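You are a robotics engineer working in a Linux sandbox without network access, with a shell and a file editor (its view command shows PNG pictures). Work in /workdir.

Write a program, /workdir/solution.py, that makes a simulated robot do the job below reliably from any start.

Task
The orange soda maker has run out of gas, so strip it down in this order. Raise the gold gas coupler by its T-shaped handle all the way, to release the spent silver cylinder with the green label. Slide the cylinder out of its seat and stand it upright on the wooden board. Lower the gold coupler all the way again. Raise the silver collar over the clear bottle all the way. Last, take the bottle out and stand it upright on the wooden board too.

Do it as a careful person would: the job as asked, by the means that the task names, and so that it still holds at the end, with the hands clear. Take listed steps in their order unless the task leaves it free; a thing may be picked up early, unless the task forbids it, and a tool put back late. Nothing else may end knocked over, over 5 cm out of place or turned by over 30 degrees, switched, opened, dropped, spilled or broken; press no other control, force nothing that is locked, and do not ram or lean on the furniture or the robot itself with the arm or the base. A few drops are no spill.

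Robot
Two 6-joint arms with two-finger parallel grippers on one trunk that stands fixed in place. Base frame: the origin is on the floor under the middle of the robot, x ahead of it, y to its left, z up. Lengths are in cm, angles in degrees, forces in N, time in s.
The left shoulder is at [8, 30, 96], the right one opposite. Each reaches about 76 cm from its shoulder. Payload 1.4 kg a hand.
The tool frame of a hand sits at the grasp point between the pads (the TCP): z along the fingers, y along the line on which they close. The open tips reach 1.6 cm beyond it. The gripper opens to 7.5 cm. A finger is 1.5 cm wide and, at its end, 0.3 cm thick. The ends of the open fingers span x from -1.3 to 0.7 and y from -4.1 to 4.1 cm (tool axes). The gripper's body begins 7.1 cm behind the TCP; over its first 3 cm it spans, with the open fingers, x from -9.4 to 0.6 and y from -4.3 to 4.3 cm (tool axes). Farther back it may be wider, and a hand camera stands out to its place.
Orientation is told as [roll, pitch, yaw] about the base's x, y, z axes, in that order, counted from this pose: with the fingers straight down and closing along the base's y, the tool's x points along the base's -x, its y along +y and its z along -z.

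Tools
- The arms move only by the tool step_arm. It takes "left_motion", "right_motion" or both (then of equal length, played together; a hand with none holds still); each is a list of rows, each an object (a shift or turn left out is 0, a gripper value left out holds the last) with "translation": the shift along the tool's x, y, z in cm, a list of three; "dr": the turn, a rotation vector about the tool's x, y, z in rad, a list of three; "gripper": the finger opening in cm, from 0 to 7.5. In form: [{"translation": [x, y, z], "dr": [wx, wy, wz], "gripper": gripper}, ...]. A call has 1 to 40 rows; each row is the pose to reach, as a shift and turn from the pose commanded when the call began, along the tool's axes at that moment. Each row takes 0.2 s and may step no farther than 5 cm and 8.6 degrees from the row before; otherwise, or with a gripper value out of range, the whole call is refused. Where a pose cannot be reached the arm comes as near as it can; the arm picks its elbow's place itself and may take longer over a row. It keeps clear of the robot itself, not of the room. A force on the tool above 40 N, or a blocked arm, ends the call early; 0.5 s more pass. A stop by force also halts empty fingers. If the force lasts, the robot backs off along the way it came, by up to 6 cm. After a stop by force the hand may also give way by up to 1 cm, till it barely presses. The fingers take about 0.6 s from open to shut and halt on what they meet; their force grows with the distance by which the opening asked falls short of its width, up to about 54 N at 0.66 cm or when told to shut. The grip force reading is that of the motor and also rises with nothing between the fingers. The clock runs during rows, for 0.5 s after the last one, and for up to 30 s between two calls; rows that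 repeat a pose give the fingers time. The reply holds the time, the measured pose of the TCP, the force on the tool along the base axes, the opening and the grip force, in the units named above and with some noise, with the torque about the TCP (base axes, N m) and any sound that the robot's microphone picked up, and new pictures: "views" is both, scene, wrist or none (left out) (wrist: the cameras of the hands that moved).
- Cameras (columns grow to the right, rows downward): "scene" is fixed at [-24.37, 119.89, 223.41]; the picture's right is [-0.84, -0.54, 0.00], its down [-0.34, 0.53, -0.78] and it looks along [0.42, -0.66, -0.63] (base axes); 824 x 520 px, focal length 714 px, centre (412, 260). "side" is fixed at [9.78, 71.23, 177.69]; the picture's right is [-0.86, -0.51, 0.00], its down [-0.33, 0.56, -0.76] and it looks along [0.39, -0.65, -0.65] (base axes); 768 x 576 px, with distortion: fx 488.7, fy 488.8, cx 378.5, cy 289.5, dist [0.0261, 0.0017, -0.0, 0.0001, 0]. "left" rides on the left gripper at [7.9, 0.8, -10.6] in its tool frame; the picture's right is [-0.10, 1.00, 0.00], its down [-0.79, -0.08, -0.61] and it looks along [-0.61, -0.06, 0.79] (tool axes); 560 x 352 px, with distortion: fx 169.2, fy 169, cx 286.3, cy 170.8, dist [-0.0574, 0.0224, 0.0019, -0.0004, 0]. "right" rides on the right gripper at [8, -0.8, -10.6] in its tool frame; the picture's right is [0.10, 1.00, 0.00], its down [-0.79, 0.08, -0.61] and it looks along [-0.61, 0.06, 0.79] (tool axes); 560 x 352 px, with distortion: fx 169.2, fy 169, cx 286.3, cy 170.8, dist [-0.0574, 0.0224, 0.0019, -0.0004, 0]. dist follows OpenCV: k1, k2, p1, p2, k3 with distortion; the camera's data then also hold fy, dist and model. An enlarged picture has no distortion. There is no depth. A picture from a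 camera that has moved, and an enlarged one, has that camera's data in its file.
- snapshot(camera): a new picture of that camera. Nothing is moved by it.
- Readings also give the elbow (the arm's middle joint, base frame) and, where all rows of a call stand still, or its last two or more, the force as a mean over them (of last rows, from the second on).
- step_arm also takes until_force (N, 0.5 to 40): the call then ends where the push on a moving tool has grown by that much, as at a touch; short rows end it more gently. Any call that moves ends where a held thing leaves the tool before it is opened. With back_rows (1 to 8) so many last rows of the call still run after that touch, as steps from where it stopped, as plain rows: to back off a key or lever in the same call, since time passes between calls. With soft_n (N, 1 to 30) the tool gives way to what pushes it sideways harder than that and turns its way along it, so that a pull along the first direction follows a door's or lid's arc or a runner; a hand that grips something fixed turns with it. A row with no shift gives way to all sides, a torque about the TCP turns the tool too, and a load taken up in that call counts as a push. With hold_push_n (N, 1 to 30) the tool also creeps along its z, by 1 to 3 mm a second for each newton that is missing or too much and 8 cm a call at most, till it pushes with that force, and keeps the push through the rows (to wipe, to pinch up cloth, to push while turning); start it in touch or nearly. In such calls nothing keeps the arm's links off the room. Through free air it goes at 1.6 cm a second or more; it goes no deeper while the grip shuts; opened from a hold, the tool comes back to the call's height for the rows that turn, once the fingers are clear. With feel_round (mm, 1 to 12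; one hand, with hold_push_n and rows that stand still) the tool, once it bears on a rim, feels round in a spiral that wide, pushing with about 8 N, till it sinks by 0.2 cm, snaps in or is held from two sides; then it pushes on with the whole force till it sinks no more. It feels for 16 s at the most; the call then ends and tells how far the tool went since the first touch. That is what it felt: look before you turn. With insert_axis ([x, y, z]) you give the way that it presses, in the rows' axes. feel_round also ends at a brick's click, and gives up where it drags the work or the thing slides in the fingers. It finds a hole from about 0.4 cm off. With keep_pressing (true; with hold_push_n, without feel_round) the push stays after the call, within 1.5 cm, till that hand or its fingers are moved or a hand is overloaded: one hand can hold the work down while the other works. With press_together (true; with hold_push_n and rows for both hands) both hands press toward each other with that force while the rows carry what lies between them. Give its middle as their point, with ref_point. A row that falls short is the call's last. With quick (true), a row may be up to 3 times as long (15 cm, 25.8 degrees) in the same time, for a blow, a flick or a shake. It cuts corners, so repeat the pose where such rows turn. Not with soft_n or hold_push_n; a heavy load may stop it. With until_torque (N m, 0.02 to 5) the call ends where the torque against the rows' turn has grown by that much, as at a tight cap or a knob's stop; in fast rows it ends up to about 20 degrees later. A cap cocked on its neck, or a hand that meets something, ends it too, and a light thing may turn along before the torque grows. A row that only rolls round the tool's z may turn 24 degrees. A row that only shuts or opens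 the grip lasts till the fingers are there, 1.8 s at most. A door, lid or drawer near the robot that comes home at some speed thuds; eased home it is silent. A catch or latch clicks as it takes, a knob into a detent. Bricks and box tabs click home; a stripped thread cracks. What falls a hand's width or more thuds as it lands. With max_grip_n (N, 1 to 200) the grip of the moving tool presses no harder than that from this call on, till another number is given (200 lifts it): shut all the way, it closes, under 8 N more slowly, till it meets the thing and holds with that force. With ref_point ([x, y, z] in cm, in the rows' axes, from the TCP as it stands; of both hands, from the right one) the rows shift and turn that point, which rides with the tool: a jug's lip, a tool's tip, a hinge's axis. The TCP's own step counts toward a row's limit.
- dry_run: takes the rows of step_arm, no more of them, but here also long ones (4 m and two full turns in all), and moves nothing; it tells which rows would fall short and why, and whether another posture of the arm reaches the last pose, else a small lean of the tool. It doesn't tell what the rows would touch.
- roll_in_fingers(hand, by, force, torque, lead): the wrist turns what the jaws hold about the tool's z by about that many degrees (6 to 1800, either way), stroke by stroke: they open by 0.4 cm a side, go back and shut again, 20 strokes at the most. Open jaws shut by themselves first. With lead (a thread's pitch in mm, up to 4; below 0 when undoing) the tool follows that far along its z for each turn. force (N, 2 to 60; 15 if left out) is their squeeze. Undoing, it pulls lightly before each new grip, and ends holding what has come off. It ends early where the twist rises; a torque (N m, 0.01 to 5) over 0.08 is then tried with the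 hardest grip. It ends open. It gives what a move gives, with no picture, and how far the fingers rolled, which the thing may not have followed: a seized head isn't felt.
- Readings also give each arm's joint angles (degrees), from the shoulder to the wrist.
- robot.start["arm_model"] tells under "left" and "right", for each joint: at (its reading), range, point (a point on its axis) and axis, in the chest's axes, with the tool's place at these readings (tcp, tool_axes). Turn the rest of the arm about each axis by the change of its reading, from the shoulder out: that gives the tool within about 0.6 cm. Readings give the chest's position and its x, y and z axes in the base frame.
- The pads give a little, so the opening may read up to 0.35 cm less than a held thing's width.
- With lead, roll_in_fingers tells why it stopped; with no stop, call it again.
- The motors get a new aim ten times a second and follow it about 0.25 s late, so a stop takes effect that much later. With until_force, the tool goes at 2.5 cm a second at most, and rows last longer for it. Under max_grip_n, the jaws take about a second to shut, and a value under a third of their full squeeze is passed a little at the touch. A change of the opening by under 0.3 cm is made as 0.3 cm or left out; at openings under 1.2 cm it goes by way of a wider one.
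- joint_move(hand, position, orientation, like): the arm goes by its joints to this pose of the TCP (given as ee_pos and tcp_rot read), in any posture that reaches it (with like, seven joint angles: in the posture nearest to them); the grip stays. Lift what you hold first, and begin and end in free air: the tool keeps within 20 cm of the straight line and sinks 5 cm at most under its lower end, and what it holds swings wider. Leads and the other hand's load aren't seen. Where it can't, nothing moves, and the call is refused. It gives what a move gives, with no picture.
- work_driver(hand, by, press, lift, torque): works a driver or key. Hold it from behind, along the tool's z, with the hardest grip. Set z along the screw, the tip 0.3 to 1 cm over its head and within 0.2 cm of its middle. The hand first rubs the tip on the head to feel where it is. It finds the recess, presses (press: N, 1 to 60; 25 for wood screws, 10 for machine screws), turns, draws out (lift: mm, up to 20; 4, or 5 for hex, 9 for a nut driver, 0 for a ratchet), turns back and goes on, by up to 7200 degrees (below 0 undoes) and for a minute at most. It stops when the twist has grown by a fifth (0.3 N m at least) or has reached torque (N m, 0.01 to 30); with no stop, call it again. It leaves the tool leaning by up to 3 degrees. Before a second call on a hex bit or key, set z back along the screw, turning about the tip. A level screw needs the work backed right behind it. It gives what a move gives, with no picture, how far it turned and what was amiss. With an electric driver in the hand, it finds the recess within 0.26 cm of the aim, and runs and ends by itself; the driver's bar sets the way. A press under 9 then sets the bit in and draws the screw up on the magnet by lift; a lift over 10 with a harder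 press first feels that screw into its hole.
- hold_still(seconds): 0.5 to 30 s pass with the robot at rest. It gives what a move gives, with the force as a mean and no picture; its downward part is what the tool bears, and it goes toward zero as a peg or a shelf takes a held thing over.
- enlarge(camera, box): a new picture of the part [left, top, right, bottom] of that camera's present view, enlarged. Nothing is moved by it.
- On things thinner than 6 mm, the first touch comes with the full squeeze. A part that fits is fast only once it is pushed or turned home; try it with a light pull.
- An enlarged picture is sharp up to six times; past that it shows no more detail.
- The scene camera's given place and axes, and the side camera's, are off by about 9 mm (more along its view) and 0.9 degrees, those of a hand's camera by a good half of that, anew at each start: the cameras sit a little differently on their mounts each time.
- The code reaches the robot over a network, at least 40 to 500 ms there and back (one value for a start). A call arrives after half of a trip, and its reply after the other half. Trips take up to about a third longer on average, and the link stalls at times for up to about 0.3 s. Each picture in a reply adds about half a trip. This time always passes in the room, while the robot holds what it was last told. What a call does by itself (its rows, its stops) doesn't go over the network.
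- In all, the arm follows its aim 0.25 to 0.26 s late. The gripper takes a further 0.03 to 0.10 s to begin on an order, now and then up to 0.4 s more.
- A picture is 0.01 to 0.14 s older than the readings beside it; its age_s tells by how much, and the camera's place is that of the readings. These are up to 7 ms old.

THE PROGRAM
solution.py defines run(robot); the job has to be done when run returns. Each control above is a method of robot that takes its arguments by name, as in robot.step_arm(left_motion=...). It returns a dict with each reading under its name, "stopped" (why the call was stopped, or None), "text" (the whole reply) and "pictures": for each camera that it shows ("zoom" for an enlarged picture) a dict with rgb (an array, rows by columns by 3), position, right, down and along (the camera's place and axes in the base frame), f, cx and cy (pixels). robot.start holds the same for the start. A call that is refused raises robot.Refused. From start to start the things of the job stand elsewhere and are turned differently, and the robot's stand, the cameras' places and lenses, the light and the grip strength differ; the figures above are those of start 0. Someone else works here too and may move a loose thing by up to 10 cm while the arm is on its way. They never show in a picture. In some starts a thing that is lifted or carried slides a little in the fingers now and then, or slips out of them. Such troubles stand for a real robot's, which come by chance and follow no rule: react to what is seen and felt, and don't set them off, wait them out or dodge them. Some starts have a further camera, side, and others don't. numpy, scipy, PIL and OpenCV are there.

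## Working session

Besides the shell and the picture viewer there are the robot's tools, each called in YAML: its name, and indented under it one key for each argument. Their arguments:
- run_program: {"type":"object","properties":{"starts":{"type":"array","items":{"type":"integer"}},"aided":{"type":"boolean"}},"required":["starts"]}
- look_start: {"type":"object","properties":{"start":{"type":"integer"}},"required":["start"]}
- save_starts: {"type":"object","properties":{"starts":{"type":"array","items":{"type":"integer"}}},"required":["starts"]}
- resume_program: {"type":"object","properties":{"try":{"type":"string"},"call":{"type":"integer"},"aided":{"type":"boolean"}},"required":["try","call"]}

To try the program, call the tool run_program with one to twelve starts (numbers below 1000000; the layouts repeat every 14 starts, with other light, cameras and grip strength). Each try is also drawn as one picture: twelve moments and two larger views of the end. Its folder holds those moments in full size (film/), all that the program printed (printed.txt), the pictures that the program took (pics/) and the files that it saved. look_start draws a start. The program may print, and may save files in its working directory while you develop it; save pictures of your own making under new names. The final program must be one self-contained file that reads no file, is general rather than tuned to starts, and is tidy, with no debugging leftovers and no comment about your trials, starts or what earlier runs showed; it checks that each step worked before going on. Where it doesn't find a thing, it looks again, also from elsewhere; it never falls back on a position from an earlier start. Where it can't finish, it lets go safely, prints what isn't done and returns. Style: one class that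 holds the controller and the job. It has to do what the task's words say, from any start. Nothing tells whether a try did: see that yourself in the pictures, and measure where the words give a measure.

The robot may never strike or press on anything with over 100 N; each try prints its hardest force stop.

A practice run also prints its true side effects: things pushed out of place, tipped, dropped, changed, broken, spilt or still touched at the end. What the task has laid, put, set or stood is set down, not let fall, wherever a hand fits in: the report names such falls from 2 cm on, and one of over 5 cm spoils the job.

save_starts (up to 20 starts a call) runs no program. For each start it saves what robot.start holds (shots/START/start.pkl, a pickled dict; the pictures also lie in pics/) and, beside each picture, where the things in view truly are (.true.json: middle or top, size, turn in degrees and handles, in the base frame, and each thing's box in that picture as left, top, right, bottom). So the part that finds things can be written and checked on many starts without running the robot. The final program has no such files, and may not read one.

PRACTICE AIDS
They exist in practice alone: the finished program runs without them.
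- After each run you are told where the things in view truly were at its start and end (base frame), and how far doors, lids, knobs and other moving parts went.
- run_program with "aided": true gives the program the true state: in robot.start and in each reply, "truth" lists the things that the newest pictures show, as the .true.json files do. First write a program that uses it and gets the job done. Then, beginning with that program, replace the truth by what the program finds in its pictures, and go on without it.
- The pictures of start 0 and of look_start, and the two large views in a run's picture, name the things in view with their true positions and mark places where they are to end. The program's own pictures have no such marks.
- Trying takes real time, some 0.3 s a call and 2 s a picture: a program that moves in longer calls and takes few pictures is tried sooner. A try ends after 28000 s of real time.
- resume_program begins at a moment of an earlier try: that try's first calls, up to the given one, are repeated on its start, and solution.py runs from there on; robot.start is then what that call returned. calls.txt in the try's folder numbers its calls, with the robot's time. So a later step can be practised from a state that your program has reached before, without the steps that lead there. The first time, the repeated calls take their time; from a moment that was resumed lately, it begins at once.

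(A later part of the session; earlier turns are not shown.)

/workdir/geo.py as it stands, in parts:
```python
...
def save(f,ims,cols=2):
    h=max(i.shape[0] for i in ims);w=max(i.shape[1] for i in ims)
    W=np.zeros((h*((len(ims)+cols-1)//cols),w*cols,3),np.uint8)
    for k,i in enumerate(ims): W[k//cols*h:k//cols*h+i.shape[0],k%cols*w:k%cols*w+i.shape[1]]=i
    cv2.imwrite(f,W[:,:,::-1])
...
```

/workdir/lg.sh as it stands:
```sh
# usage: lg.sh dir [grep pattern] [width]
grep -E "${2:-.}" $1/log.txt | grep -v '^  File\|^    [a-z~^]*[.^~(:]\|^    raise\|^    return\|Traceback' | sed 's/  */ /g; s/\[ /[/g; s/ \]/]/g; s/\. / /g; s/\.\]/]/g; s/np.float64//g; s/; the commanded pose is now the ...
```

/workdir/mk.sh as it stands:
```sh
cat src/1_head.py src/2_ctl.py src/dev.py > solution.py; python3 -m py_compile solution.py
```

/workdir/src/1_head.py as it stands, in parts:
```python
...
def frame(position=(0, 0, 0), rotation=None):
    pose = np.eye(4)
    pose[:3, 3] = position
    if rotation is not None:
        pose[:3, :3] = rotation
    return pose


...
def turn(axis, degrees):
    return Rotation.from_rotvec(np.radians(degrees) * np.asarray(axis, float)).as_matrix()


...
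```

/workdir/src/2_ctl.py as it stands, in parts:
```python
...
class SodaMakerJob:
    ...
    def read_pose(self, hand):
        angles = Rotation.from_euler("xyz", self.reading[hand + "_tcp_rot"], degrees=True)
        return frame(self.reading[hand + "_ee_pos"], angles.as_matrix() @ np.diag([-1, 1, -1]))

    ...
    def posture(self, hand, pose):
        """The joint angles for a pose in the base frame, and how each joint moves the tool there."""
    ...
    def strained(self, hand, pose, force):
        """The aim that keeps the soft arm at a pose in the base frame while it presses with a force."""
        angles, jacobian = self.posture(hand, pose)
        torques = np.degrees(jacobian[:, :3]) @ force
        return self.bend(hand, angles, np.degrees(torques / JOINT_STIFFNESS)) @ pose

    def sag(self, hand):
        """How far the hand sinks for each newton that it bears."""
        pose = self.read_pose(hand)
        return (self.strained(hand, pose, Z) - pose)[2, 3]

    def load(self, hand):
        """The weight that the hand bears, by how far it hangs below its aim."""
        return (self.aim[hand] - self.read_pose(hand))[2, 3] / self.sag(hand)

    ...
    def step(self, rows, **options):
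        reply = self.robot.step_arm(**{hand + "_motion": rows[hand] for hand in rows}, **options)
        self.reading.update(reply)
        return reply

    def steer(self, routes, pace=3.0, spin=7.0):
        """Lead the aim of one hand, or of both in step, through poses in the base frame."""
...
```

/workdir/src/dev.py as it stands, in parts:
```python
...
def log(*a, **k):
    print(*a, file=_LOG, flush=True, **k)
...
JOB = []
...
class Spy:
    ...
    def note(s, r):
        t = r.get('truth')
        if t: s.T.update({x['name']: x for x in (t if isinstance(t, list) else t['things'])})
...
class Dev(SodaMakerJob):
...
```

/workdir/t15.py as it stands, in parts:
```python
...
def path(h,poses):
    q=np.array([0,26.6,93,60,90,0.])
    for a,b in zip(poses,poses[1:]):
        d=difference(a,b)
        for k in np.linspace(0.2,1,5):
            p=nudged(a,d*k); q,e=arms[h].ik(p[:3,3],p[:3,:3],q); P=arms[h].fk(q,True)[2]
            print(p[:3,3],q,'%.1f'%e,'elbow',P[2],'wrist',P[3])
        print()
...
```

```bash
cd /workdir && sh lg.sh runs/029_start36 '.' 175 | sed -n '/move_slider collar/,/stand_bottle/p' | sed 's/cyl.*//' | sed -n '/>> drive/,$p'; sh lg.sh runs/029_start36 '!!' 250 | tail -8; for s in 38 41; do sh lg.sh runs/029_start$s '.' 175 | sed -n '/move_slider collar/,$p' | grep -E 'done|>>' | sed 's/cyl\[.*//' ; done
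```

```text
>> drive left collar 4.5 right @235
236 532s l n11 [0.5 13.4 25.3] [-68 1 90] lag [-0.1 0.9 2.5] F[2 -3 0] w1.20 | m[63.2 -14.4]t0 y-7 cp -0.0 col 4.47 
236 532s r n11 [-3 -2.2 12.4] [-1 -1 0] lag [-0.5 -1.2 -3.5] F[0 1 4] w5.31 | m[63.2 -14.4]t0 y-7 cp -0.0 col 4.47 
237 535s l n11 [0.5 13.4 25.3] [-68 1 90] lag [-0.1 0.9 2.6] F[7 -2 1] w1.20 | m[63.1 -14.4]t0 y-7 cp -0.0 col 4.47 
237 535s r n11 [-3 -2.2 12.3] [-1 -2 0] lag [-0.5 -1.2 -3.5] F[1 3 2] w5.28 | m[63.1 -14.4]t0 y-7 cp -0.0 col 4.47 
238 538s l n11 [0.5 13.4 25.3] [-68 1 90] lag [-0.1 0.9 2.6] F[11 -5 1] w1.20 | m[63.1 -14.3]t0 y-7 cp -0.0 col 4.46 
238 538s r n11 [-3 -2.1 12.3] [-1 -2 0] lag [-0.5 -1.2 -3.5] F[-4 0 -1] w5.28 | m[63.1 -14.3]t0 y-7 cp -0.0 col 4.46 
239 541s l n11 [0.6 13.5 25.3] [-67 1 90] lag [-0.2 0.8 2.6] F[-2 0 0] w1.20 | m[63.2 -14.3]t0 y-7 cp -0.0 col 4.45 
239 541s r n11 [-2.9 -2.1 12.3] [0 -2 0] lag [-0.6 -1.3 -3.5] F[-4 0 1] w5.28 | m[63.2 -14.3]t0 y-7 cp -0.0 col 4.45 
240 544s l n11 [0.5 13.5 25.5] [-67 2 90] lag [-0.2 0.8 2.5] F[8 -4 0] w1.20 | m[63.3 -14.3]t0 y-7 cp -0.0 col 4.45 
240 544s r n11 [-2.9 -2.1 12.4] [0 -2 0] lag [-0.6 -1.3 -3.5] F[-1 1 0] w5.31 | m[63.3 -14.3]t0 y-7 cp -0.0 col 4.45 
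241 549s l n19 [0.5 13.6 25.8] [-67 1 90] lag [-0.2 0.7 2.3] F[12 -4 2] w1.17 | m[63.2 -14.2]t0 y-7 cp -0.0 col 4.04 
241 549s r n19 [-2.9 -2 12.4] [-1 -2 0] lag [-0.6 -1.4 -3.5] F[-3 1 0] w5.31 | m[63.2 -14.2]t0 y-7 cp -0.0 col 4.04 
242 554s l n19 [0.4 13.8 26.9] [-66 1 90] lag [-0.1 0.5 1.5] F[-8 2 -5] w1.17 | m[63.2 -14]t0 y-7 cp -0.0 col 2.84 
242 554s r n19 [-2.9 -1.8 12.3] [0 -3 0] lag [-0.6 -1.6 -3.5] F[-4 1 0] w5.28 | m[63.2 -14]t0 y-7 cp -0.0 col 2.84 
243 559s l n19 [0.3 13.9 27.9] [-66 0 90] lag [-0.1 0.4 1.6] F[-6 2 -4] w1.17 | m[63.2 -13.8]t0 y-6 cp -0.0 col 1.83 
243 559s r n19 [-3 -1.7 12.4] [0 -2 0] lag [-0.5 -1.6 -3.5] F[1 5 1] w5.28 | m[63.2 -13.8]t0 y-6 cp -0.0 col 1.83 
244 562s l n19 [-0.6 14.5 30.2] [-65 3 90] lag [0.7 -0.2 0.3] F[8 -3 2] w1.29 !! stopped in row 11 (left hand): the arm was blocked | m[62.9 -13.3]t0 y-4 cp -0.0 col 0.24 
244 562s r n19 [-3.2 -1.2 12.4] [2 -5 1] lag [-0.3 -2.2 -3.6] F[-1 0 1] w5.31 !! stopped in row 11 (left hand): the arm was blocked | m[62.9 -13.3]t0 y-4 cp -0.0 col 0.24 
245 565s l n20 [-0.8 14.8 29.6] [-65 4 89] lag [0.8 -0.6 3.2] F[-14 2 -10] w1.29 !! stopped in row 10 (left hand): the force on the tool passed its limit at 40 N (the readings
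245 565s r n20 [-3.4 -0.8 12.4] [3 -5 1] lag [-0.3 -2.6 -3.6] F[-2 1 3] w5.31 !! stopped in row 10 (left hand): the force on the tool passed its limit at 40 N (the readings ar
246 566s l n1 [-0.7 14.7 29.7] [-65 4 89] lag [-0.2 0.1 -0.2] F[0 0 0] w1.26 | m[62.9 -12.9]t1 y-4 cp -0.0 col 0.22 
246 566s r n1 [-3.3 -0.9 12.5] [3 -5 1] lag [-0.1 0.1 -0.1] F[0 0 0] w5.28 | m[62.9 -12.9]t1 y-4 cp -0.0 col 0.22 
 done drive True {'coupler': 0.0, 'collar': (4.41)} {'coupler': 27.0, 'collar': 27.0} | m[62.9 -12.9]t1 y-4 cp -0.0 col 0.22 
247 568s l n1 [-0.4 14.8 29.8] [-64 3 90] lag [-0.4 0.1 -0.2] F[3 -1 2] w2.97 | m[62.8 -12.9]t0 y-4 cp -0.0 col 0.22 
248 570s l n8 [-9.6 20.6 30.3] [-63 3 90] lag [-0.7 0 -0.2] F[4 -2 2] w2.97 | m[62.8 -12.9]t0 y-4 cp -0.0 col 0.22 
249 572s r n1 [-3.2 -1.4 12.1] [1 -4 0] lag [-0.1 0.6 0.3] F[-1 0 0] w7.20 | m[62.7 -12.9]t0 y-4 cp -0.0 col 0.23 
250 574s r n8 [-14.1 -1.6 12.4] [1 -3 0] lag [-0.3 0.6 0.9] F[7 2 0] w7.20 | m[62.7 -12.9]t0 y-4 cp -0.0 col 0.23 
251 580s r n26 [-47.1 -53.7 13.3] [-79 60 -7] lag [1.7 -1.3 -2] F[1 6 -4] w7.20 | m[62.7 -12.9]t0 y-4 cp -0.0 col 0.23 
253 585s l n15 [-20.7 15 20] [-28 24 1] lag [-1 0.1 -0.2] F[3 0 1] w2.97 | m[62.7 -12.9]t0 y-4 cp -0.0 col 0.23 
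254 587s l n1 [-20.7 15 20] [-28 24 0] lag [-1 0 -0.1] F[0 0 1] w7.50 | m[62.7 -12.9]t0 y-4 cp -0.0 col 0.23 
255 588s l n1 [-20.7 15 20] [-28 24 0] lag [-1 0 -0.1] F[1 0 0] w7.50 | m[62.7 -12.9]t0 y-4 cp -0.0 col 0.23 
 fit255_69 share 0.65 moved [-0 0.4 1.4] [-1.7 1.8 1.4] 0.2s
>> find_slider collar @255
 seen 4.00 | m[62.7 -12.9]t0 y-4 cp -0.0 col 0.23 
256 595s l n27 [-59.3 71.5 7.4] [84 56 -4] lag [-0.3 1.3 1.9] F[-1 -6 -5] w7.50 | m[62.7 -12.9]t0 y-4 cp -0.0 col 0.23 
>> survey @257
 fit258_70 share 0.68 moved [-0.6 1.5 0] [0 0 3.1] 0.3s
 board258_71 [-3.7 33.3] 93 q0.52 true [-4.4 33.4] 94 0.1s
 thing258_72 
>> stand_bottle @258
107 241s l n19 [-3.3 -2 12.4] [-8 -5 0] lag [0.3 1 -4.7] F[-9 9 -2] w5.34 !! stopped in row 11 (right hand): the force on the tool passed its limit at 40 N (the readings are from after the stop) | m[62.7 -14.6]t0 y-7 cp 5.2 col 4.5 cyl[-0.1 -8.5 1.6]
135 303s r n28 [-1.4 -11.2 28.3] [57 -11 -5] lag [-8.2 -5 -4.5] F[0 0 1] w0.00 !! stopped in row 12 (right hand): the held thing left the tool | m[62.6 -14.6]t0 y-7 cp 5.2 col 4.5 cyl[0 -8.5 1.6]t0 bot[0 6.3 1.5]t0
!! setback in hop stopped in row 12 (right hand): the held thing left the tool
!! setback in stand_cylinder stopped in row 12 (right hand): the held thing left the tool
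244 562s l n19 [-0.6 14.5 30.2] [-65 3 90] lag [0.7 -0.2 0.3] F[8 -3 2] w1.29 !! stopped in row 11 (left hand): the arm was blocked | m[62.9 -13.3]t0 y-4 cp -0.0 col 0.24 cyl[0.8 37.5 2.1]t0 bot[-0 6.3 1.7]t0
244 562s r n19 [-3.2 -1.2 12.4] [2 -5 1] lag [-0.3 -2.2 -3.6] F[-1 0 1] w5.31 !! stopped in row 11 (left hand): the arm was blocked | m[62.9 -13.3]t0 y-4 cp -0.0 col 0.24 cyl[0.8 37.5 2.1]t0 bot[-0 6.3 1.7]t0
245 565s l n20 [-0.8 14.8 29.6] [-65 4 89] lag [0.8 -0.6 3.2] F[-14 2 -10] w1.29 !! stopped in row 10 (left hand): the force on the tool passed its limit at 40 N (the readings are from after the stop) | m[62.8 -12.8]t0 y-4 cp -0.0 col 0.22 cyl[0.9 37
245 565s r n20 [-3.4 -0.8 12.4] [3 -5 1] lag [-0.3 -2.6 -3.6] F[-2 1 3] w5.31 !! stopped in row 10 (left hand): the force on the tool passed its limit at 40 N (the readings are from after the stop) | m[62.8 -12.8]t0 y-4 cp -0.0 col 0.22 cyl[0.9 37.1 
>> move_slider collar 4.5 @123
>> grasp right column @126
>> grasp left collar @138
>> drive left collar 4.5 right @147
 done drive True {'coupler': 0.0, 'collar': (4.53)} {'coupler': 24.0, 'collar': 21.0} | m[68.3 -4.5]t0 y-2 cp -0.0 col 0.0 
>> find_slider collar @166
>> survey @168
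>> stand_bottle @169
>> pick left bottle -10 @172
>> grasp left bottle @172
 done pick [0.1 6.2 1.7] | m[68.3 -4.5]t0 y-2 cp -0.0 col 0.08 
 done hop [-4.7 9 2.5] | m[68.3 -4.5]t0 y-2 cp -0.0 col 0.08 
 done hop [-4.6 8.9 3.5] | m[68.3 -4.5]t0 y-2 cp -0.0 col 0.08 
 done hop [-4.6 8.9 2.5] | m[68.3 -4.5]t0 y-2 cp -0.0 col 0.08 
 done weigh {'cylinder': 13.0, 'bottle': 2.6} [-4.6 8.9 2.5] | m[68.3 -4.5]t0 y-2 cp -0.0 col 0.08 
>> carry left [-8 22.9 2.2] -7.5 @185
 done hop [-8 22.8 2.1] | m[68.3 -4.5]t0 y-2 cp -0.0 col 0.08 
>> release left @187
 done hop [-8 22.8 2.6] | m[68.3 -4.5]t0 y-2 cp -0.0 col 0.08 
 done release | m[68.3 -4.5]t0 y-2 cp -0.0 col 0.08 
>> survey @193
>> move_slider collar 4.5 @121
>> grasp right column @124
>> grasp left collar @136
>> drive left collar 4.5 right @144
 done drive True {'coupler': 0.0, 'collar': (4.62)} {'coupler': 27.0, 'collar': 21.0} | m[63.6 -8.8]t0 y-4 cp -0.0 col -0.0 
>> find_slider collar @161
>> survey @162
>> stand_bottle @163
>> pick left bottle -10 @166
>> grasp left bottle @166
 done pick [0 6.2 1.7] | m[63.5 -8.8]t0 y-4 cp -0.0 col 0.06 
 done hop [-4.6 9 2.4] | m[63.5 -8.8]t0 y-4 cp -0.0 col 0.07 
 done hop [-4.6 8.9 3.5] | m[63.5 -8.8]t0 y-4 cp -0.0 col 0.07 
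 done hop [-4.5 8.9 2.7] | m[63.5 -8.8]t0 y-4 cp -0.0 col 0.07 
 done weigh {'cylinder': 13.0, 'bottle': 2.6} [-4.5 8.9 2.7] | m[63.5 -8.8]t0 y-4 cp -0.0 col 0.07 
>> carry left [-5.2 25.7 2.2] -10.1 @179
 done hop [-5.4 25.8 1.8] | m[63.5 -8.8]t0 y-4 cp -0.0 col 0.07 
>> release left @181
 done hop [-5.6 25.9 1.4] | m[63.5 -8.8]t0 y-4 cp -0.0 col 0.07 
 done release | m[63.5 -8.8]t0 y-4 cp -0.0 col 0.07 
>> survey @187
```

```bash
cd /workdir && grep -h -A14 ">> grasp .* column" runs/02[6-9]*/log.txt | grep -oE "^[0-9]+ [0-9]+s [lr] n1 .* w[4-6]\.[0-9]+" | sed -E 's/.*\] \[ *(-?[0-9]+) .*lag.* w([0-9.]+)/\1 \2/' | sort -n | awk '{printf "%s:%s ", $1, $2}'
```

```text
-14:5.88 -14:5.88 -14:5.88 -14:5.88 -14:5.91 -14:5.91 -13:5.82 -13:5.85 -10:5.67 -5:5.45 -5:5.45 -1:5.31 -1:5.32 -1:5.34 -1:5.34 -1:5.38 0:5.28 0:5.28 0:5.28 0:5.28 0:5.28 0:5.28 0:5.28 0:5.28 0:5.28 0:5.29 0:5.29 0:5.29 0:5.29 0:5.29 0:5.30 0:5.30 0:5.30 0:5.30 0:5.30 0:5.30 0:5.30 0:5.30 0:5.30 0:5.31 0:5.31 0:5.31 0:5.31 0:5.31 0:5.31 0:5.32 0:5.32 0:5.32 0:5.32 0:5.32 0:5.33 0:5.33 0:5.33 0:5.34 0:5.35 0:5.35 0:5.35 0:5.35 0:5.36 0:5.36 0:5.36 0:5.37 0:5.38 0:5.38 0:5.38 0:5.40 0:5.46 1:5.31 1:5.36 1:5.38 
```

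```bash
cd /workdir && sed -n '243,248p' runs/029_start36/calls.txt | cut -c1-150; cat > solution.py <<'E'
import numpy as np, cv2
def run(robot):
    for cam in ('scene','side'):
        try: p = robot.snapshot(camera=cam)['pictures'][cam]
        except Exception as e: print(e); continue
        d = np.array([63, -2, 120.]) - p['position']
        u = p['f'] * d @ p['right'] / (d @ p['along']) + p['cx']; v = p['f'] * d @ p['down'] / (d @ p['along']) + p['cy']
        h = p['f'] * 16 / (d @ p['along'])
        z = robot.enlarge(camera=cam, box=[int(u - h), int(v - h), int(u + h), int(v + h)])['pictures']['zoom']
        cv2.imwrite('z_%s.png' % cam, z['rgb'][:, :, ::-1])
    for cam in ('left','right'):
        cv2.imwrite('z_%s.png' % cam, robot.snapshot(camera=cam)['pictures'][cam]['rgb'][:, :, ::-1])
E
```

```text
243 559.1 s step_arm
244 562.1 s step_arm
245 565.1 s step_arm
246 566.3 s step_arm
247 567.6 s step_arm
248 570.2 s step_arm
```

resume_program:
  try: "029_start36"
  call: 244
  aided: true

```text
start 36: the program ran to its end; ended at 566 s after 6 calls; force stops 1, the hardest at 40 N; side effects: soda maker is still touched; soda collar is still touched; picture: runs/030_start36/film.png
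truly, at the start (base frame, cm): gas coupler middle [60.7, -22.5, 121.3], slid to -0.0 (shut 0.0, open 5.2); gas cylinder middle [63.0, -22.5, 106.2], turned 180.0 degrees; wooden board middle [60.6, 20.7, 92.1], turned -90.0 degrees; soda maker collar middle [63.0, -6.6, 116.6], slid to 4.5 (shut 0.0, open 4.5); soda bottle middle [63.0, -7.8, 103.8], turned 180.0 degrees; milk jug middle [65.3, 47.1, 96.0], turned -80.0 degrees; dish cloth middle [58.2, -58.2, 91.1], its own corners [[48.8, -48.4, 91.1], [48.3, -67.1, 91.1], [67.1, -67.7, 91.1], [67.6, -49.1, 91.1]], 100% lying open; cutlery drawer middle [70.7, 18.0, 77.1], slid to 0.0 (shut 0.0, open 41.0); soda maker middle [63.0, -14.0, 109.5], turned 180.0 degrees; candle drawer middle [70.4, -47.0, 76.9], slid to 0.0 (shut 0.0, open 41.0); ice drawer middle [73.0, -48.0, 95.5], slid to 0.0 (shut 0.0, open 14.0); ice button middle [67.5, -42.0, 113.0], slid to -0.0 (shut 0.0, open 0.2); wrapping drawer middle [70.7, 18.0, 61.2], slid to 0.0 (shut 0.0, open 41.0)
truly, at the end (base frame, cm): gas coupler middle [60.1, -21.5, 121.3], slid to -0.0 (shut 0.0, open 5.2); gas cylinder middle [66.3, 24.1, 106.8], turned -166.0 degrees; wooden board middle [60.6, 20.7, 92.1], turned -90.0 degrees; soda maker collar middle [63.6, -5.8, 120.9], slid to 0.24 (shut 0.0, open 4.5); soda bottle middle [63.3, -7.0, 103.9], turned 176.0 degrees; soda maker middle [62.9, -13.2, 109.6], turned 176.0 degrees; fizz button middle [63.4, -8.3, 128.3], slid to -0.0 (shut 0.0, open 0.2); old filter cartridge middle [83.0, -13.0, 116.9], turned -90.0 degrees; water filter middle [83.5, -13.0, 106.0], turned -90.0 degrees; ice button middle [67.5, -42.0, 113.0], slid to -0.0 (shut 0.0, open 0.2); new filter cartridge middle [89.0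, -0.5, 96.7], turned -90.0 degrees; water jug middle [90.6, 6.2, 98.5], turned -70.0 degrees; ice drawer middle [73.0, -48.0, 95.5], slid to 0.0 (shut 0.0, open 14.0); ice maker middle [84.0, -48.0, 104.5], turned -90.0 degrees; candle drawer middle [70.4, -47.0, 76.9], slid to 0.0 (shut 0.0, open 41.0); cutlery drawer middle [70.7, 18.0, 77.1], slid to 0.0 (shut 0.0, open 41.0)
truly, parts that move: gas coupler slides from 0 (shut) to 52 (open) mm: -0 at the start, -0 to 52 on the way, -0 at the end; soda maker collar slides from 0 (shut) to 45 (open) mm: 45 at the start, 2.4 to 45 on the way, 2.4 at the end; cutlery drawer slides from 0 (shut) to 410 (open) mm: 0 at the start, 0 to 0 on the way, 0 at the end; candle drawer slides from 0 (shut) to 410 (open) mm: 0 at the start, 0 to 0 on the way, 0 at the end; ice drawer slides from 0 (shut) to 140 (open) mm: 0 at the start, 0 to 0 on the way, 0 at the end; ice button slides from 0 (shut) to 2 (open) mm: -0 at the start, -0 to -0 on the way, -0 at the end; wrapping drawer slides from 0 (shut) to 410 (open) mm: 0 at the start, 0 to 0 on the way, 0 at the end; fizz button slides from 0 (shut) to 2 (open) mm: -0 at the start, -0 to -0 on the way, -0 at the end
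```

```bash
cd /workdir && sh mk.sh; python3 - <<'E'
from PIL import Image
d='runs/030_start36/'
a=[Image.open(d+'z_%s.png'%c).resize((700,700)) for c in('scene','side')]+[Image.open(d+'z_%s.png'%c).resize((700,440)) for c in('left','right')]
W=Image.new('RGB',(1400,1140))
for k,i in enumerate(a): W.paste(i,((k%2)*700,(k//2)*700))
W.save('a.png')
E
```

```text
(no output)
```

View /workdir/a.png

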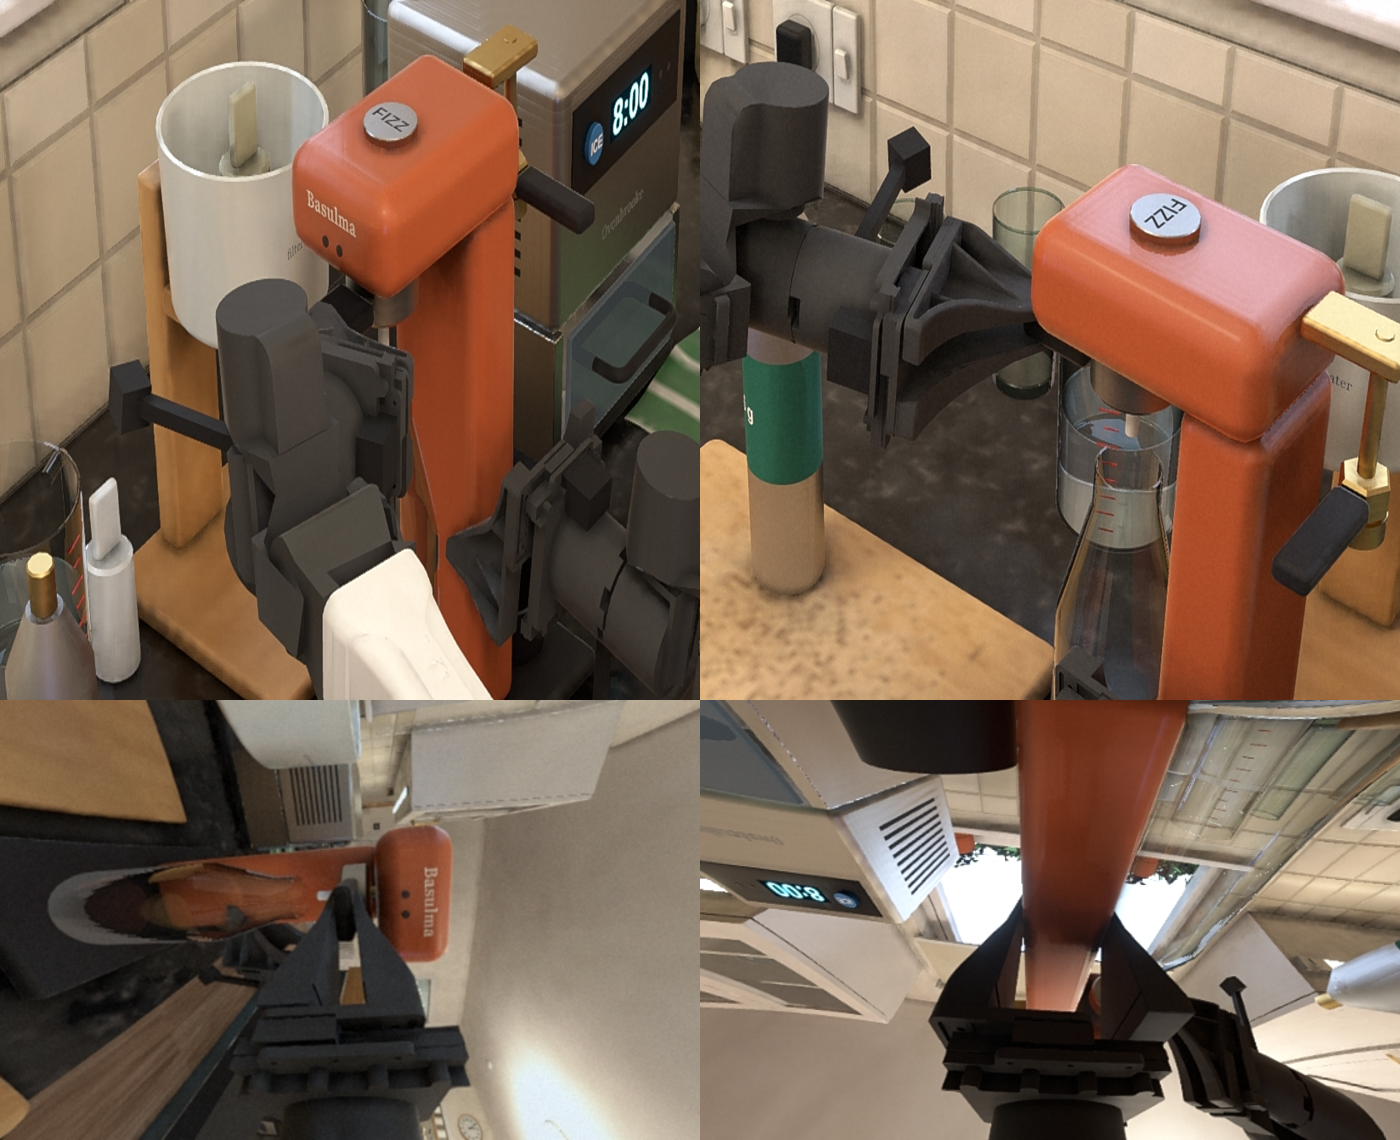

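save_starts:
  starts: [36]

```text
shots/36: start.pkl, pics/000_scene.true.json, pics/000_right.true.json, pics/000_left.true.json, pics/000_side.true.json
```

```bash
cd /workdir && cat > exp1.py <<'E'

def run(robot):
    start = pickle.load(open('/workdir/shots/36/start.pkl', 'rb')) if False else START
    now = dict(robot.start)
    class R:
        pass
    spy = Spy.__new__(Spy); spy.r = robot; spy.n = 0; spy.T = {}; spy.note(now); spy.start = START
    s = Dev.__new__(Dev); JOB.append(s); s.robot = spy; s.reading = dict(START); s.reading.update(now)
    s.aim = {h: s.read_pose(h) for h in s.SIDE}; s.error = dict.fromkeys(s.SIDE, s.NO_ERROR); s.adrift = set()
    s.machine = frame([62.9, -13.3, 91], turn(Z, -4)); s.parked = set()
    spy.snapshot(camera='side')
    hand, helper = 'left', 'right'
    lever = np.array([0, 12.9, 25.3]) - [-2.5, -2.5, 0]; pull = s.machine[:3, :3] @ (lever / lever[2])
    st = {e: s.read_pose(e) for e in s.SIDE}
    log('sag', s.sag(hand), s.sag(helper), s.reading['left_joint angles'])
    for size in (6, 12, 18, 21, 24, 27, 30, 33):
        routes = {hand: [s.strained(hand, st[hand], size * pull)], helper: [s.strained(helper, st[helper], -min(size, 17 / s.sag(helper) - 2) * pull - 2 * Z)]}
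        log('size', size)
        try: s.steer(routes, pace=2)
        except Setback: break
        s.step({h: [{}, {}, {}] for h in s.SIDE})
        log(s.T['soda maker']['centre'], s.reading['left_joint angles'], s.reading['left_ft_torque'])
E
python3 - <<'E'
import pickle,numpy as np,os
print(os.listdir('/workdir/shots/36') if os.path.exists('/workdir/shots/36') else 'wait')
E
```

```text
['start.pkl', 'pics']
```

```bash
cd /workdir && python3 - <<'E'
import pickle,numpy as np
s=pickle.load(open('shots/36/start.pkl','rb'))
def plain(x):
    if isinstance(x,dict): return {k:plain(v) for k,v in x.items()}
    if isinstance(x,np.ndarray): return x.tolist()
    if isinstance(x,(list,tuple)): return [plain(v) for v in x]
    if isinstance(x,np.generic): return x.item()
    return x
open('start36.py','w').write('START = '+repr(plain({k:v for k,v in s.items() if k not in('pictures','text','truth')}))+'\n')
E
cat src/1_head.py src/2_ctl.py src/dev.py start36.py exp1.py > solution.py
```

```text
(no output)
```

resume_program:
  try: "029_start36"
  call: 244
  aided: true

```text
start 36: the program ran to its end; ended at 568 s after 4 calls; force stops 0; side effects: soda maker is still touched; soda collar is still touched; picture: runs/032_start36/film.png
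truly, at the start (base frame, cm): gas coupler middle [60.7, -22.5, 121.3], slid to -0.0 (shut 0.0, open 5.2); gas cylinder middle [63.0, -22.5, 106.2], turned 180.0 degrees; wooden board middle [60.6, 20.7, 92.1], turned -90.0 degrees; soda maker collar middle [63.0, -6.6, 116.6], slid to 4.5 (shut 0.0, open 4.5); soda bottle middle [63.0, -7.8, 103.8], turned 180.0 degrees; milk jug middle [65.3, 47.1, 96.0], turned -80.0 degrees; dish cloth middle [58.2, -58.2, 91.1], its own corners [[48.8, -48.4, 91.1], [48.3, -67.1, 91.1], [67.1, -67.7, 91.1], [67.6, -49.1, 91.1]], 100% lying open; cutlery drawer middle [70.7, 18.0, 77.1], slid to 0.0 (shut 0.0, open 41.0); soda maker middle [63.0, -14.0, 109.5], turned 180.0 degrees; candle drawer middle [70.4, -47.0, 76.9], slid to 0.0 (shut 0.0, open 41.0); ice drawer middle [73.0, -48.0, 95.5], slid to 0.0 (shut 0.0, open 14.0); ice button middle [67.5, -42.0, 113.0], slid to -0.0 (shut 0.0, open 0.2); wrapping drawer middle [70.7, 18.0, 61.2], slid to 0.0 (shut 0.0, open 41.0)
truly, at the end (base frame, cm): gas coupler middle [59.8, -21.5, 121.3], slid to -0.0 (shut 0.0, open 5.2); gas cylinder middle [66.3, 24.1, 106.8], turned -166.0 degrees; wooden board middle [60.6, 20.7, 92.1], turned -90.0 degrees; soda maker collar middle [63.2, -5.7, 120.9], slid to 0.23 (shut 0.0, open 4.5); soda bottle middle [63.1, -7.0, 103.9], turned 176.0 degrees; soda maker middle [62.7, -13.2, 109.5], turned 176.0 degrees; fizz button middle [63.0, -8.2, 128.3], slid to -0.0 (shut 0.0, open 0.2); old filter cartridge middle [83.0, -13.0, 116.9], turned -90.0 degrees; water filter middle [83.5, -13.0, 106.0], turned -90.0 degrees; ice button middle [67.5, -42.0, 113.0], slid to -0.0 (shut 0.0, open 0.2); new filter cartridge middle [89.0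, -0.5, 96.7], turned -90.0 degrees; water jug middle [90.6, 6.2, 98.5], turned -70.0 degrees; ice drawer middle [73.0, -48.0, 95.5], slid to 0.0 (shut 0.0, open 14.0); ice maker middle [84.0, -48.0, 104.5], turned -90.0 degrees; candle drawer middle [70.4, -47.0, 76.9], slid to 0.0 (shut 0.0, open 41.0); cutlery drawer middle [70.7, 18.0, 77.1], slid to 0.0 (shut 0.0, open 41.0)
truly, parts that move: gas coupler slides from 0 (shut) to 52 (open) mm: -0 at the start, -0 to -0 on the way, -0 at the end; soda maker collar slides from 0 (shut) to 45 (open) mm: 45 at the start, 2.3 to 45 on the way, 2.3 at the end; cutlery drawer slides from 0 (shut) to 410 (open) mm: 0 at the start, 0 to 0 on the way, 0 at the end; candle drawer slides from 0 (shut) to 410 (open) mm: 0 at the start, 0 to 0 on the way, 0 at the end; ice drawer slides from 0 (shut) to 140 (open) mm: 0 at the start, 0 to 0 on the way, 0 at the end; ice button slides from 0 (shut) to 2 (open) mm: -0 at the start, -0 to -0 on the way, -0 at the end; wrapping drawer slides from 0 (shut) to 410 (open) mm: 0 at the start, 0 to 0 on the way, 0 at the end; fizz button slides from 0 (shut) to 2 (open) mm: -0 at the start, -0 to -0 on the way, -0 at the end
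```

```bash
cd /workdir && sh lg.sh runs/031_start36 . 300 | sed 's/cyl\[.*//'
```

```text
grep: runs/031_start36/log.txt: No such file or directory
```

```bash
cd /workdir && sh lg.sh runs/032_start36 . 400 | sed 's/cyl\[.*//'; tail -5 runs/032_start36/printed.txt
```

```text
sag 0.8479711786418278 0.7226264797044024 [16.9, 47.2, 0.0, 34.1, 17.9, 33.6, -99.8]
size 6
2 564s l n4 [0.7 13.8 29.6] [-69 5 92] lag [-0.2 2.3 5.5] F[8 -5 -6] w1.26 | m[62.8 -13.2]t0 y-4 cp -0.0 col 0.24 
2 564s r n4 [-2.4 -2.1 11.9] [0 -6 1] lag [-0.6 -2.6 -5.5] F[3 4 7] w5.28 | m[62.8 -13.2]t0 y-4 cp -0.0 col 0.24 
3 566s l n3 [0.7 13.8 29.6] [-69 5 92] lag [-0.2 2.3 5.5] F[1 -4 -9] w1.26 | m[62.8 -13.2]t0 y-4 cp -0.0 col 0.24 
3 566s r n3 [-2.4 -2.1 11.9] [0 -6 1] lag [-0.6 -2.6 -5.5] F[3 5 7] w5.28 | m[62.8 -13.2]t0 y-4 cp -0.0 col 0.24 
[62.8, -13.2, 109.5] [16.7, 45.3, 0.0, 39.0, 14.6, 33.7, -99.7] [-1.55, -0.63, 0.0]
size 12
4 568s l n3 [0.5 13.7 29.4] [-70 6 92] lag [-0.7 5 10.7] F[-4 1 -2] w1.29 !! stopped in row 3 (right hand): the arm was blocked | m[62.7 -13.1]t0 y-4 cp -0.0 col 0.23 
4 568s r n3 [-2.5 -1.9 12.1] [1 -7 1] lag [-1.5 -5.6 -9.8] F[1 2 0] w5.28 !! stopped in row 3 (right hand): the arm was blocked | m[62.7 -13.1]t0 y-4 cp -0.0 col 0.23 
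```

```bash
cd /workdir && sh mk.sh; for d in runs/02[6-9]*; do echo -n "${d#runs/0}: "; grep "done drive" $d/log.txt | sed -E 's/.* cp ([-0-9.]+) col ([-0-9.]+) .*/\1|\2/' | tr '\n' ' '; sed -n '/>> drive left collar/,/done drive/p' $d/log.txt | grep -E "^[0-9]+ [0-9]+s l" | tail -5 | head -4 | sed -E 's/.*(F\[[^]]*\]) w[0-9.]+ *(!! stopped in row [0-9]+ \(.*hand\): the (arm|force))?.* col ([-0-9.]+) .*/\4\3/' | tr '\n' ' '; grep -m1 -oE "m\[[^]]*\]" $d/log.txt; done | sed 's/  */ /g'
```

```text
26_start10: 5.2|4.5 0.0|4.5 -0.0|-0.0 0.01arm -0.0arm -0.0arm -0.0 m[68. -4.]
26_start11: 5.2|4.5 -0.0|4.5 -0.0|-0.0 2.77 1.09 0.0 -0.0 m[63. -4.]
26_start12: 5.2|4.5 0.0|4.5 -0.0|-0.0 0.9 -0.0 -0.0force -0.0arm m[63. -9.]
26_start13: 5.2|4.5 -0.0|4.5 -0.0|-0.0 2.17arm 0.39arm -0.0arm -0.0arm m[63. -9.]
26_start7: 5.2|4.5 -0.0|4.5 -0.0|-0.0 1.7arm 0.94arm -0.0arm -0.0arm m[63. -9.]
26_start8: 5.2|4.5 0.0|4.5 -0.0|-0.0 2.47 0.7 0.0 -0.0 m[ 63. -14.]
27_start14: 5.2|4.5 -0.0|4.5 -0.0|0.0 1.09 -0.0 -0.0 0.01arm m[63. -4.]
27_start15: 5.2|4.5 -0.0|4.5 -0.0|-0.0 2.18 0.34 -0.0 -0.0 m[58. -9.]
27_start16: 5.2|4.5 -0.0|4.5 -0.0|-0.0 2.13 0.25 -0.0 -0.0force m[63. -9.]
27_start21: 5.2|4.5 -0.0|4.5 -0.0|-0.0 3.34 1.3 0.0 -0.0 m[63. -9.]
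27_start22: 5.2|4.5 -0.0|4.5 -0.0|-0.0 0.0 -0.0 -0.0force -0.0arm m[ 63. -14.]
27_start25: 5.2|4.5 -0.0|4.5 -0.0|-0.0 0.13 -0.0arm -0.0arm -0.0arm m[63. -4.]
28_start17: 5.2|4.5 -0.0|4.5 -0.0|-0.0 2.17 0.79arm 0.1arm -0.0arm m[63. -9.]
28_start18: 5.2|4.5 -0.0|4.5 -0.0|-0.0 3.75 2.13 0.35 -0.0force m[68. -4.]
28_start19: 5.2|4.5 -0.0|4.5 -0.0|-0.0 2.64 0.94 -0.0 -0.0 m[63. -4.]
28_start20: 5.2|4.5 -0.0|4.5 -0.0|0.0 3.35 2.36 0.5arm 0.0arm m[63. -9.]
28_start23: 5.2|4.5 -0.0|4.5 -0.0|-0.0 2.54 1.12 0.04 -0.0 m[53. -9.]
28_start24: 5.2|4.5 -0.0|4.5 -0.0|-0.0 2.81 0.78 0.0 -0.0 m[68. -4.]
28_start26: 5.2|4.5 -0.0|4.5 -0.0|-0.0 2.76 0.92 0.0 -0.0 m[63. -9.]
28_start27: 5.2|4.5 -0.0|4.5 -0.0|-0.0 2.36 1.03 -0.0 -0.0force m[63. -9.]
28_start28: 5.2|4.5 -0.0|4.5 -0.0|0.0 3.85 2.25 0.45 0.0 m[63. -4.]
28_start29: 5.2|4.5 -0.0|4.5 -0.0|-0.0 2.64 1.66 0.0 -0.0 m[58. -9.]
28_start30: 5.2|4.5 -0.0|4.5 -0.0|-0.0 3.22 1.39 0.0 -0.0 m[63. -9.]
28_start31: 5.2|4.5 -0.0|4.5 -0.0|-0.0 3.06arm 1.63arm -0.0arm -0.0arm m[63. -9.]
29_start32: 5.2|4.5 -0.0|4.5 -0.0|-0.0 2.34arm 1.56arm 0.17arm 0.0arm m[68. -4.]
29_start33: 5.2|4.5 -0.0|4.5 -0.0|-0.0 2.25 0.85 -0.0 -0.0 m[63. -4.]
29_start34: 5.2|4.5 -0.0|4.5 -0.0|-0.0 2.91 1.62 0.22 -0.0force m[63. -9.]
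29_start35: 5.2|4.5 -0.0|4.5 -0.0|-0.0 2.65arm 1.49arm 0.13arm -0.0arm m[63. -9.]
29_start36: 5.2|4.5 -0.0|4.5 -0.0|0.22 2.84 1.83 0.24arm 0.22force m[ 63. -14.]
29_start37: 5.2|4.5 -0.0|4.5 -0.0|0.0 2.73 1.49 0.29 -0.0 m[53. -9.]
29_start38: 5.2|4.5 -0.0|4.5 -0.0|0.0 2.51 1.25 0.0 0.0arm m[68. -4.]
29_start39: 5.2|4.5 -0.0|4.5 -0.0|-0.0 2.4 0.93 0.0 -0.0 m[63. -4.]
29_start40: 5.2|4.5 -0.0|4.5 -0.0|-0.0 2.47 0.68 -0.0 -0.0 m[63. -9.]
29_start41: 5.2|4.5 -0.0|4.5 -0.0|-0.0 3.43 1.41 0.41 -0.0 m[63. -9.]
29_start42: 5.2|4.5 -0.0|4.5 -0.0|-0.0 2.58 1.12 -0.0 -0.0 m[63. -4.]
29_start43: 5.2|4.5 -0.0|4.5 -0.0|-0.0 3.43 1.54 0.0 -0.0 m[58. -9.]
```

```bash
cd /workdir && cat > exp1.py <<'E'

def run(robot):
    now = dict(robot.start)
    spy = Spy.__new__(Spy); spy.r = robot; spy.n = 0; spy.T = {}; spy.note(now); spy.start = START
    s = Dev.__new__(Dev); JOB.append(s); s.robot = spy; s.reading = dict(START); s.reading.update(now)
    s.aim = {h: s.read_pose(h) for h in s.SIDE}; s.error = dict.fromkeys(s.SIDE, s.NO_ERROR); s.adrift = set()
    s.machine = frame([62.9, -13.3, 91], turn(Z, -4)); s.parked = set()
    spy.note(robot.snapshot(camera='side'))
    hand, helper = 'left', 'right'
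    lever = np.array([0, 12.9, 25.3]) - [-2.5, -2.5, 0]; pull = s.machine[:3, :3] @ (lever / lever[2])
    st = {e: s.read_pose(e) for e in s.SIDE}
    shares = np.array([0.25, 0.5, 0.75, 1, 1, 1, 1, 0.75, 0.5, 0.25, 0])
    for force in (18, 21, 24, 27, 27, 30):
        forces = 3 + shares * (force - 3)
        routes = {hand: [s.strained(hand, frame(1.5 * share * Z) @ st[hand], size * pull) for share, size in zip(shares, forces)]}
        routes[helper] = [s.strained(helper, st[helper], -size * pull - 2 * Z) for size in np.minimum(forces, 17 / s.sag(helper) - 2)]
        log('force', force, 'peak joints', s.posture(hand, routes[hand][4])[0], 'now', s.reading['left_joint angles'])
        with suppress(Setback): s.steer(routes, pace=4.5, spin=8.0)
E
cat src/1_head.py src/2_ctl.py src/dev.py start36.py exp1.py > solution.py
```

```text
(no output)
```

resume_program:
  try: "029_start36"
  call: 244
  aided: true

```text
start 36: the program ran to its end; ended at 581 s after 7 calls; force stops 2, the hardest at 40 N; side effects: soda maker is still touched; soda collar is still touched; picture: runs/033_start36/film.png
truly, at the start (base frame, cm): gas coupler middle [60.7, -22.5, 121.3], slid to -0.0 (shut 0.0, open 5.2); gas cylinder middle [63.0, -22.5, 106.2], turned 180.0 degrees; wooden board middle [60.6, 20.7, 92.1], turned -90.0 degrees; soda maker collar middle [63.0, -6.6, 116.6], slid to 4.5 (shut 0.0, open 4.5); soda bottle middle [63.0, -7.8, 103.8], turned 180.0 degrees; milk jug middle [65.3, 47.1, 96.0], turned -80.0 degrees; dish cloth middle [58.2, -58.2, 91.1], its own corners [[48.8, -48.4, 91.1], [48.3, -67.1, 91.1], [67.1, -67.7, 91.1], [67.6, -49.1, 91.1]], 100% lying open; cutlery drawer middle [70.7, 18.0, 77.1], slid to 0.0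 (shut 0.0, open 41.0); soda maker middle [63.0, -14.0, 109.5], turned 180.0 degrees; candle drawer middle [70.4, -47.0, 76.9], slid to 0.0 (shut 0.0, open 41.0); ice drawer middle [73.0, -48.0, 95.5], slid to 0.0 (shut 0.0, open 14.0); ice button middle [67.5, -42.0, 113.0], slid to -0.0 (shut 0.0, open 0.2); wrapping drawer middle [70.7, 18.0, 61.2], slid to 0.0 (shut 0.0, open 41.0)
truly, at the end (base frame, cm): gas coupler middle [59.9, -20.9, 121.4], slid to -0.0 (shut 0.0, open 5.2); gas cylinder middle [66.3, 24.1, 106.8], turned -166.0 degrees; wooden board middle [60.6, 20.7, 92.1], turned -90.0 degrees; soda maker collar middle [62.6, -5.0, 121.5], slid to -0.0 (shut 0.0, open 4.5); soda bottle middle [62.4, -6.0, 104.2], turned 179.0 degrees; soda maker middle [62.3, -12.3, 109.7], turned 179.0 degrees; fizz button middle [62.6, -7.6, 128.6], slid to -0.0 (shut 0.0, open 0.2); old filter cartridge middle [83.0, -13.0, 116.9], turned -90.0 degrees; water filter middle [83.5, -13.0, 106.0], turned -90.0 degrees; ice button middle [67.5, -42.0, 113.0], slid to -0.0 (shut 0.0, open 0.2); new filter cartridge middle [89.0, -0.5, 96.7], turned -90.0 degrees; water jug middle [90.6, 6.2, 98.5], turned -70.0 degrees; ice drawer middle [73.0, -48.0, 95.5], slid to 0.0 (shut 0.0, open 14.0); ice maker middle [84.0, -48.0, 104.5], turned -90.0 degrees; cutlery drawer middle [70.7, 18.0, 77.1], slid to 0.0 (shut 0.0, open 41.0); candle drawer middle [70.4, -47.0, 76.9], slid to 0.0 (shut 0.0, open 41.0)
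truly, parts that move: gas coupler slides from 0 (shut) to 52 (open) mm: -0 at the start, -0 to -0 on the way, -0 at the end; soda maker collar slides from 0 (shut) to 45 (open) mm: 45 at the start, -0 to 45 on the way, -0 at the end; cutlery drawer slides from 0 (shut) to 410 (open) mm: 0 at the start, 0 to 0 on the way, 0 at the end; candle drawer slides from 0 (shut) to 410 (open) mm: 0 at the start, 0 to 0 on the way, 0 at the end; ice drawer slides from 0 (shut) to 140 (open) mm: 0 at the start, 0 to 0 on the way, 0 at the end; ice button slides from 0 (shut) to 2 (open) mm: -0 at the start, -0 to -0 on the way, -0 at the end; wrapping drawer slides from 0 (shut) to 410 (open) mm: 0 at the start, 0 to 0 on the way, 0 at the end; fizz button slides from 0 (shut) to 2 (open) mm: -0 at the start, -0 to -0 on the way, -0 at the end
```

```bash
cd /workdir && sh lg.sh runs/033_start36 . 400 | sed 's/cyl\[.*//'; tail -5 runs/033_start36/printed.txt; python3 -c "
import pickle;s=pickle.load(open('shots/36/start.pkl','rb'));print(s['arm_model']['left'])"
```

```text
force 18 peak joints [11.82 42.92 0 17.83 19.75 39.36 -104.05] now [16.9, 47.2, 0.0, 34.1, 17.9, 33.6, -99.8]
1 566s l n12 [0.8 13.9 29.6] [-69 6 92] lag [-0.1 1 3] F[-5 0 -7] w1.26 | m[62.8 -13.1]t1 y-4 cp -0.0 col 0.23 
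1 566s r n12 [-2.4 -1.9 12] [0 -7 1] lag [-0.3 -1.5 -3.5] F[-4 0 4] w5.28 | m[62.8 -13.1]t1 y-4 cp -0.0 col 0.23 
force 21 peak joints [10.89 42.1 0 15.79 19.54 40.26 -104.78] now [16.8, 45.7, 0.0, 37.4, 16.9, 34.4, -100.0]
2 569s l n17 [-0.1 13.8 29.6] [-69 8 92] lag [0.8 1 3] F[-5 2 -5] w1.35 !! stopped in row 10 (left hand): the arm was blocked | m[62.3 -13]t0 y-3 cp -0.0 col 0.23 
2 569s r n17 [-2.9 -1.8 12.1] [2 -10 2] lag [0.2 -1.6 -3.6] F[-4 1 1] w5.28 !! stopped in row 10 (left hand): the arm was blocked | m[62.3 -13]t0 y-3 cp -0.0 col 0.23 
force 24 peak joints [10.08 38.93 0 18.58 16.67 41.17 -105.45] now [17.0, 44.5, 0.0, 37.1, 21.7, 34.2, -103.2]
3 572s l n20 [-0.5 14.2 29.8] [-70 8 92] lag [1.1 0.6 2.8] F[10 -5 2] w1.41 !! stopped in row 11 (left hand): the arm was blocked | m[62.2 -12.7]t0 y-3 cp -0.0 col 0.13 
3 572s r n20 [-2.9 -1.5 12] [2 -10 1] lag [0.2 -1.9 -3.5] F[-3 1 3] w5.31 !! stopped in row 11 (left hand): the arm was blocked | m[62.2 -12.7]t0 y-3 cp -0.0 col 0.13 
force 27 peak joints [9.29 35.85 0 21.17 14.16 42.21 -106.29] now [16.7, 44.1, 0.0, 36.6, 23.8, 33.7, -104.6]
4 575s l n20 [-0.8 14.6 30.1] [-69 9 92] lag [1.4 0.2 2.4] F[-11 2 -9] w1.44 !! stopped in row 10 (left hand): the force on the tool passed its limit at 40 N (the readings are from after the stop) | m[62.1 -12.3]t1 y-1 cp -0.0 col -0.0 
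4 575s r n20 [-3 -1.1 12.2] [3 -11 2] lag [0.3 -2.3 -3.6] F[-3 0 4] w5.31 !! stopped in row 10 (left hand): the force on the tool passed its limit at 40 N (the readings are from after the stop) | m[62.1 -12.3]t1 y-1 cp -0.0 col -0.0 
force 27 peak joints [9.31 36.04 0 20.66 14.54 42.25 -106.31] now [16.6, 43.2, 0.0, 36.3, 26.2, 34.6, -104.7]
5 578s l n20 [-0 14.6 29.8] [-69 8 92] lag [0.7 0.3 2.8] F[-5 -1 -8] w1.35 !! stopped in row 10 (left hand): the force on the tool passed its limit at 40 N (the readings are from after the stop) | m[62.4 -12.5]t1 y-2 cp -0.0 col -0.0 
5 578s r n20 [-2.8 -1.3 12.1] [3 -10 2] lag [0.1 -2.1 -3.6] F[-4 0 2] w5.28 !! stopped in row 10 (left hand): the force on the tool passed its limit at 40 N (the readings are from after the stop) | m[62.4 -12.5]t1 y-2 cp -0.0 col -0.0 
force 30 peak joints [8.37 33.34 -0 22.79 12.05 43.04 -106.74] now [16.2, 45.7, 0.0, 33.8, 24.9, 33.6, -103.5]
6 581s l n20 [-0.8 15.1 30.1] [-69 8 91] lag [1.4 -0.3 2.5] F[-21 4 -14] w1.38 !! stopped in row 9 (left hand): the arm was blocked | m[62.1 -11.9]t1 y0 cp -0.0 col -0.0 
6 581s r n20 [-3 -0.9 12.1] [4 -11 2] lag [0.3 -2.6 -3.6] F[-1 2 4] w5.31 !! stopped in row 9 (left hand): the arm was blocked | m[62.1 -11.9]t1 y0 cp -0.0 col -0.0 
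{'at': [-0.26, 26.68, 0.0, 93.09, 60.23, 89.69, -0.27], 'range': [[-148.0, 173.0], [-88.0, 118.0], [0.0, 0.0], [2.0, 175.0], [-88.0, 88.0], [2.0, 178.0], [-118.0, 118.0]], 'point': [[6.0, 30.0, -4.09], [8.0, 30.01, 0.0], [8.0, 30.01, 0.0], [19.85, 30.06, 23.59], [44.1, 30.17, 16.63], [48.05, 30.19, 9.23], [44.1, 30.15, 5.7]], 'axis': [[0.0, 0.0, -1.0], [-0.0045, 1.0, 0.0], [0.0, 0.0, 0.0], [-0.0045, 1.0, 0.0], [-0.0045, 1.0, 0.0], [1.0, 0.0045, -0.0001], [0.0001, 0.0054, 1.0]], 'slides': [False, False, False, False, False, False, False], 'tcp': [39.7, 30.08, -7.4], 'tool_axes': [[-1.0, 0.0002, 0.0001], [0.0002, 1.0, -0.0054], [-0.0001, -0.0054, -1.0]]}
```

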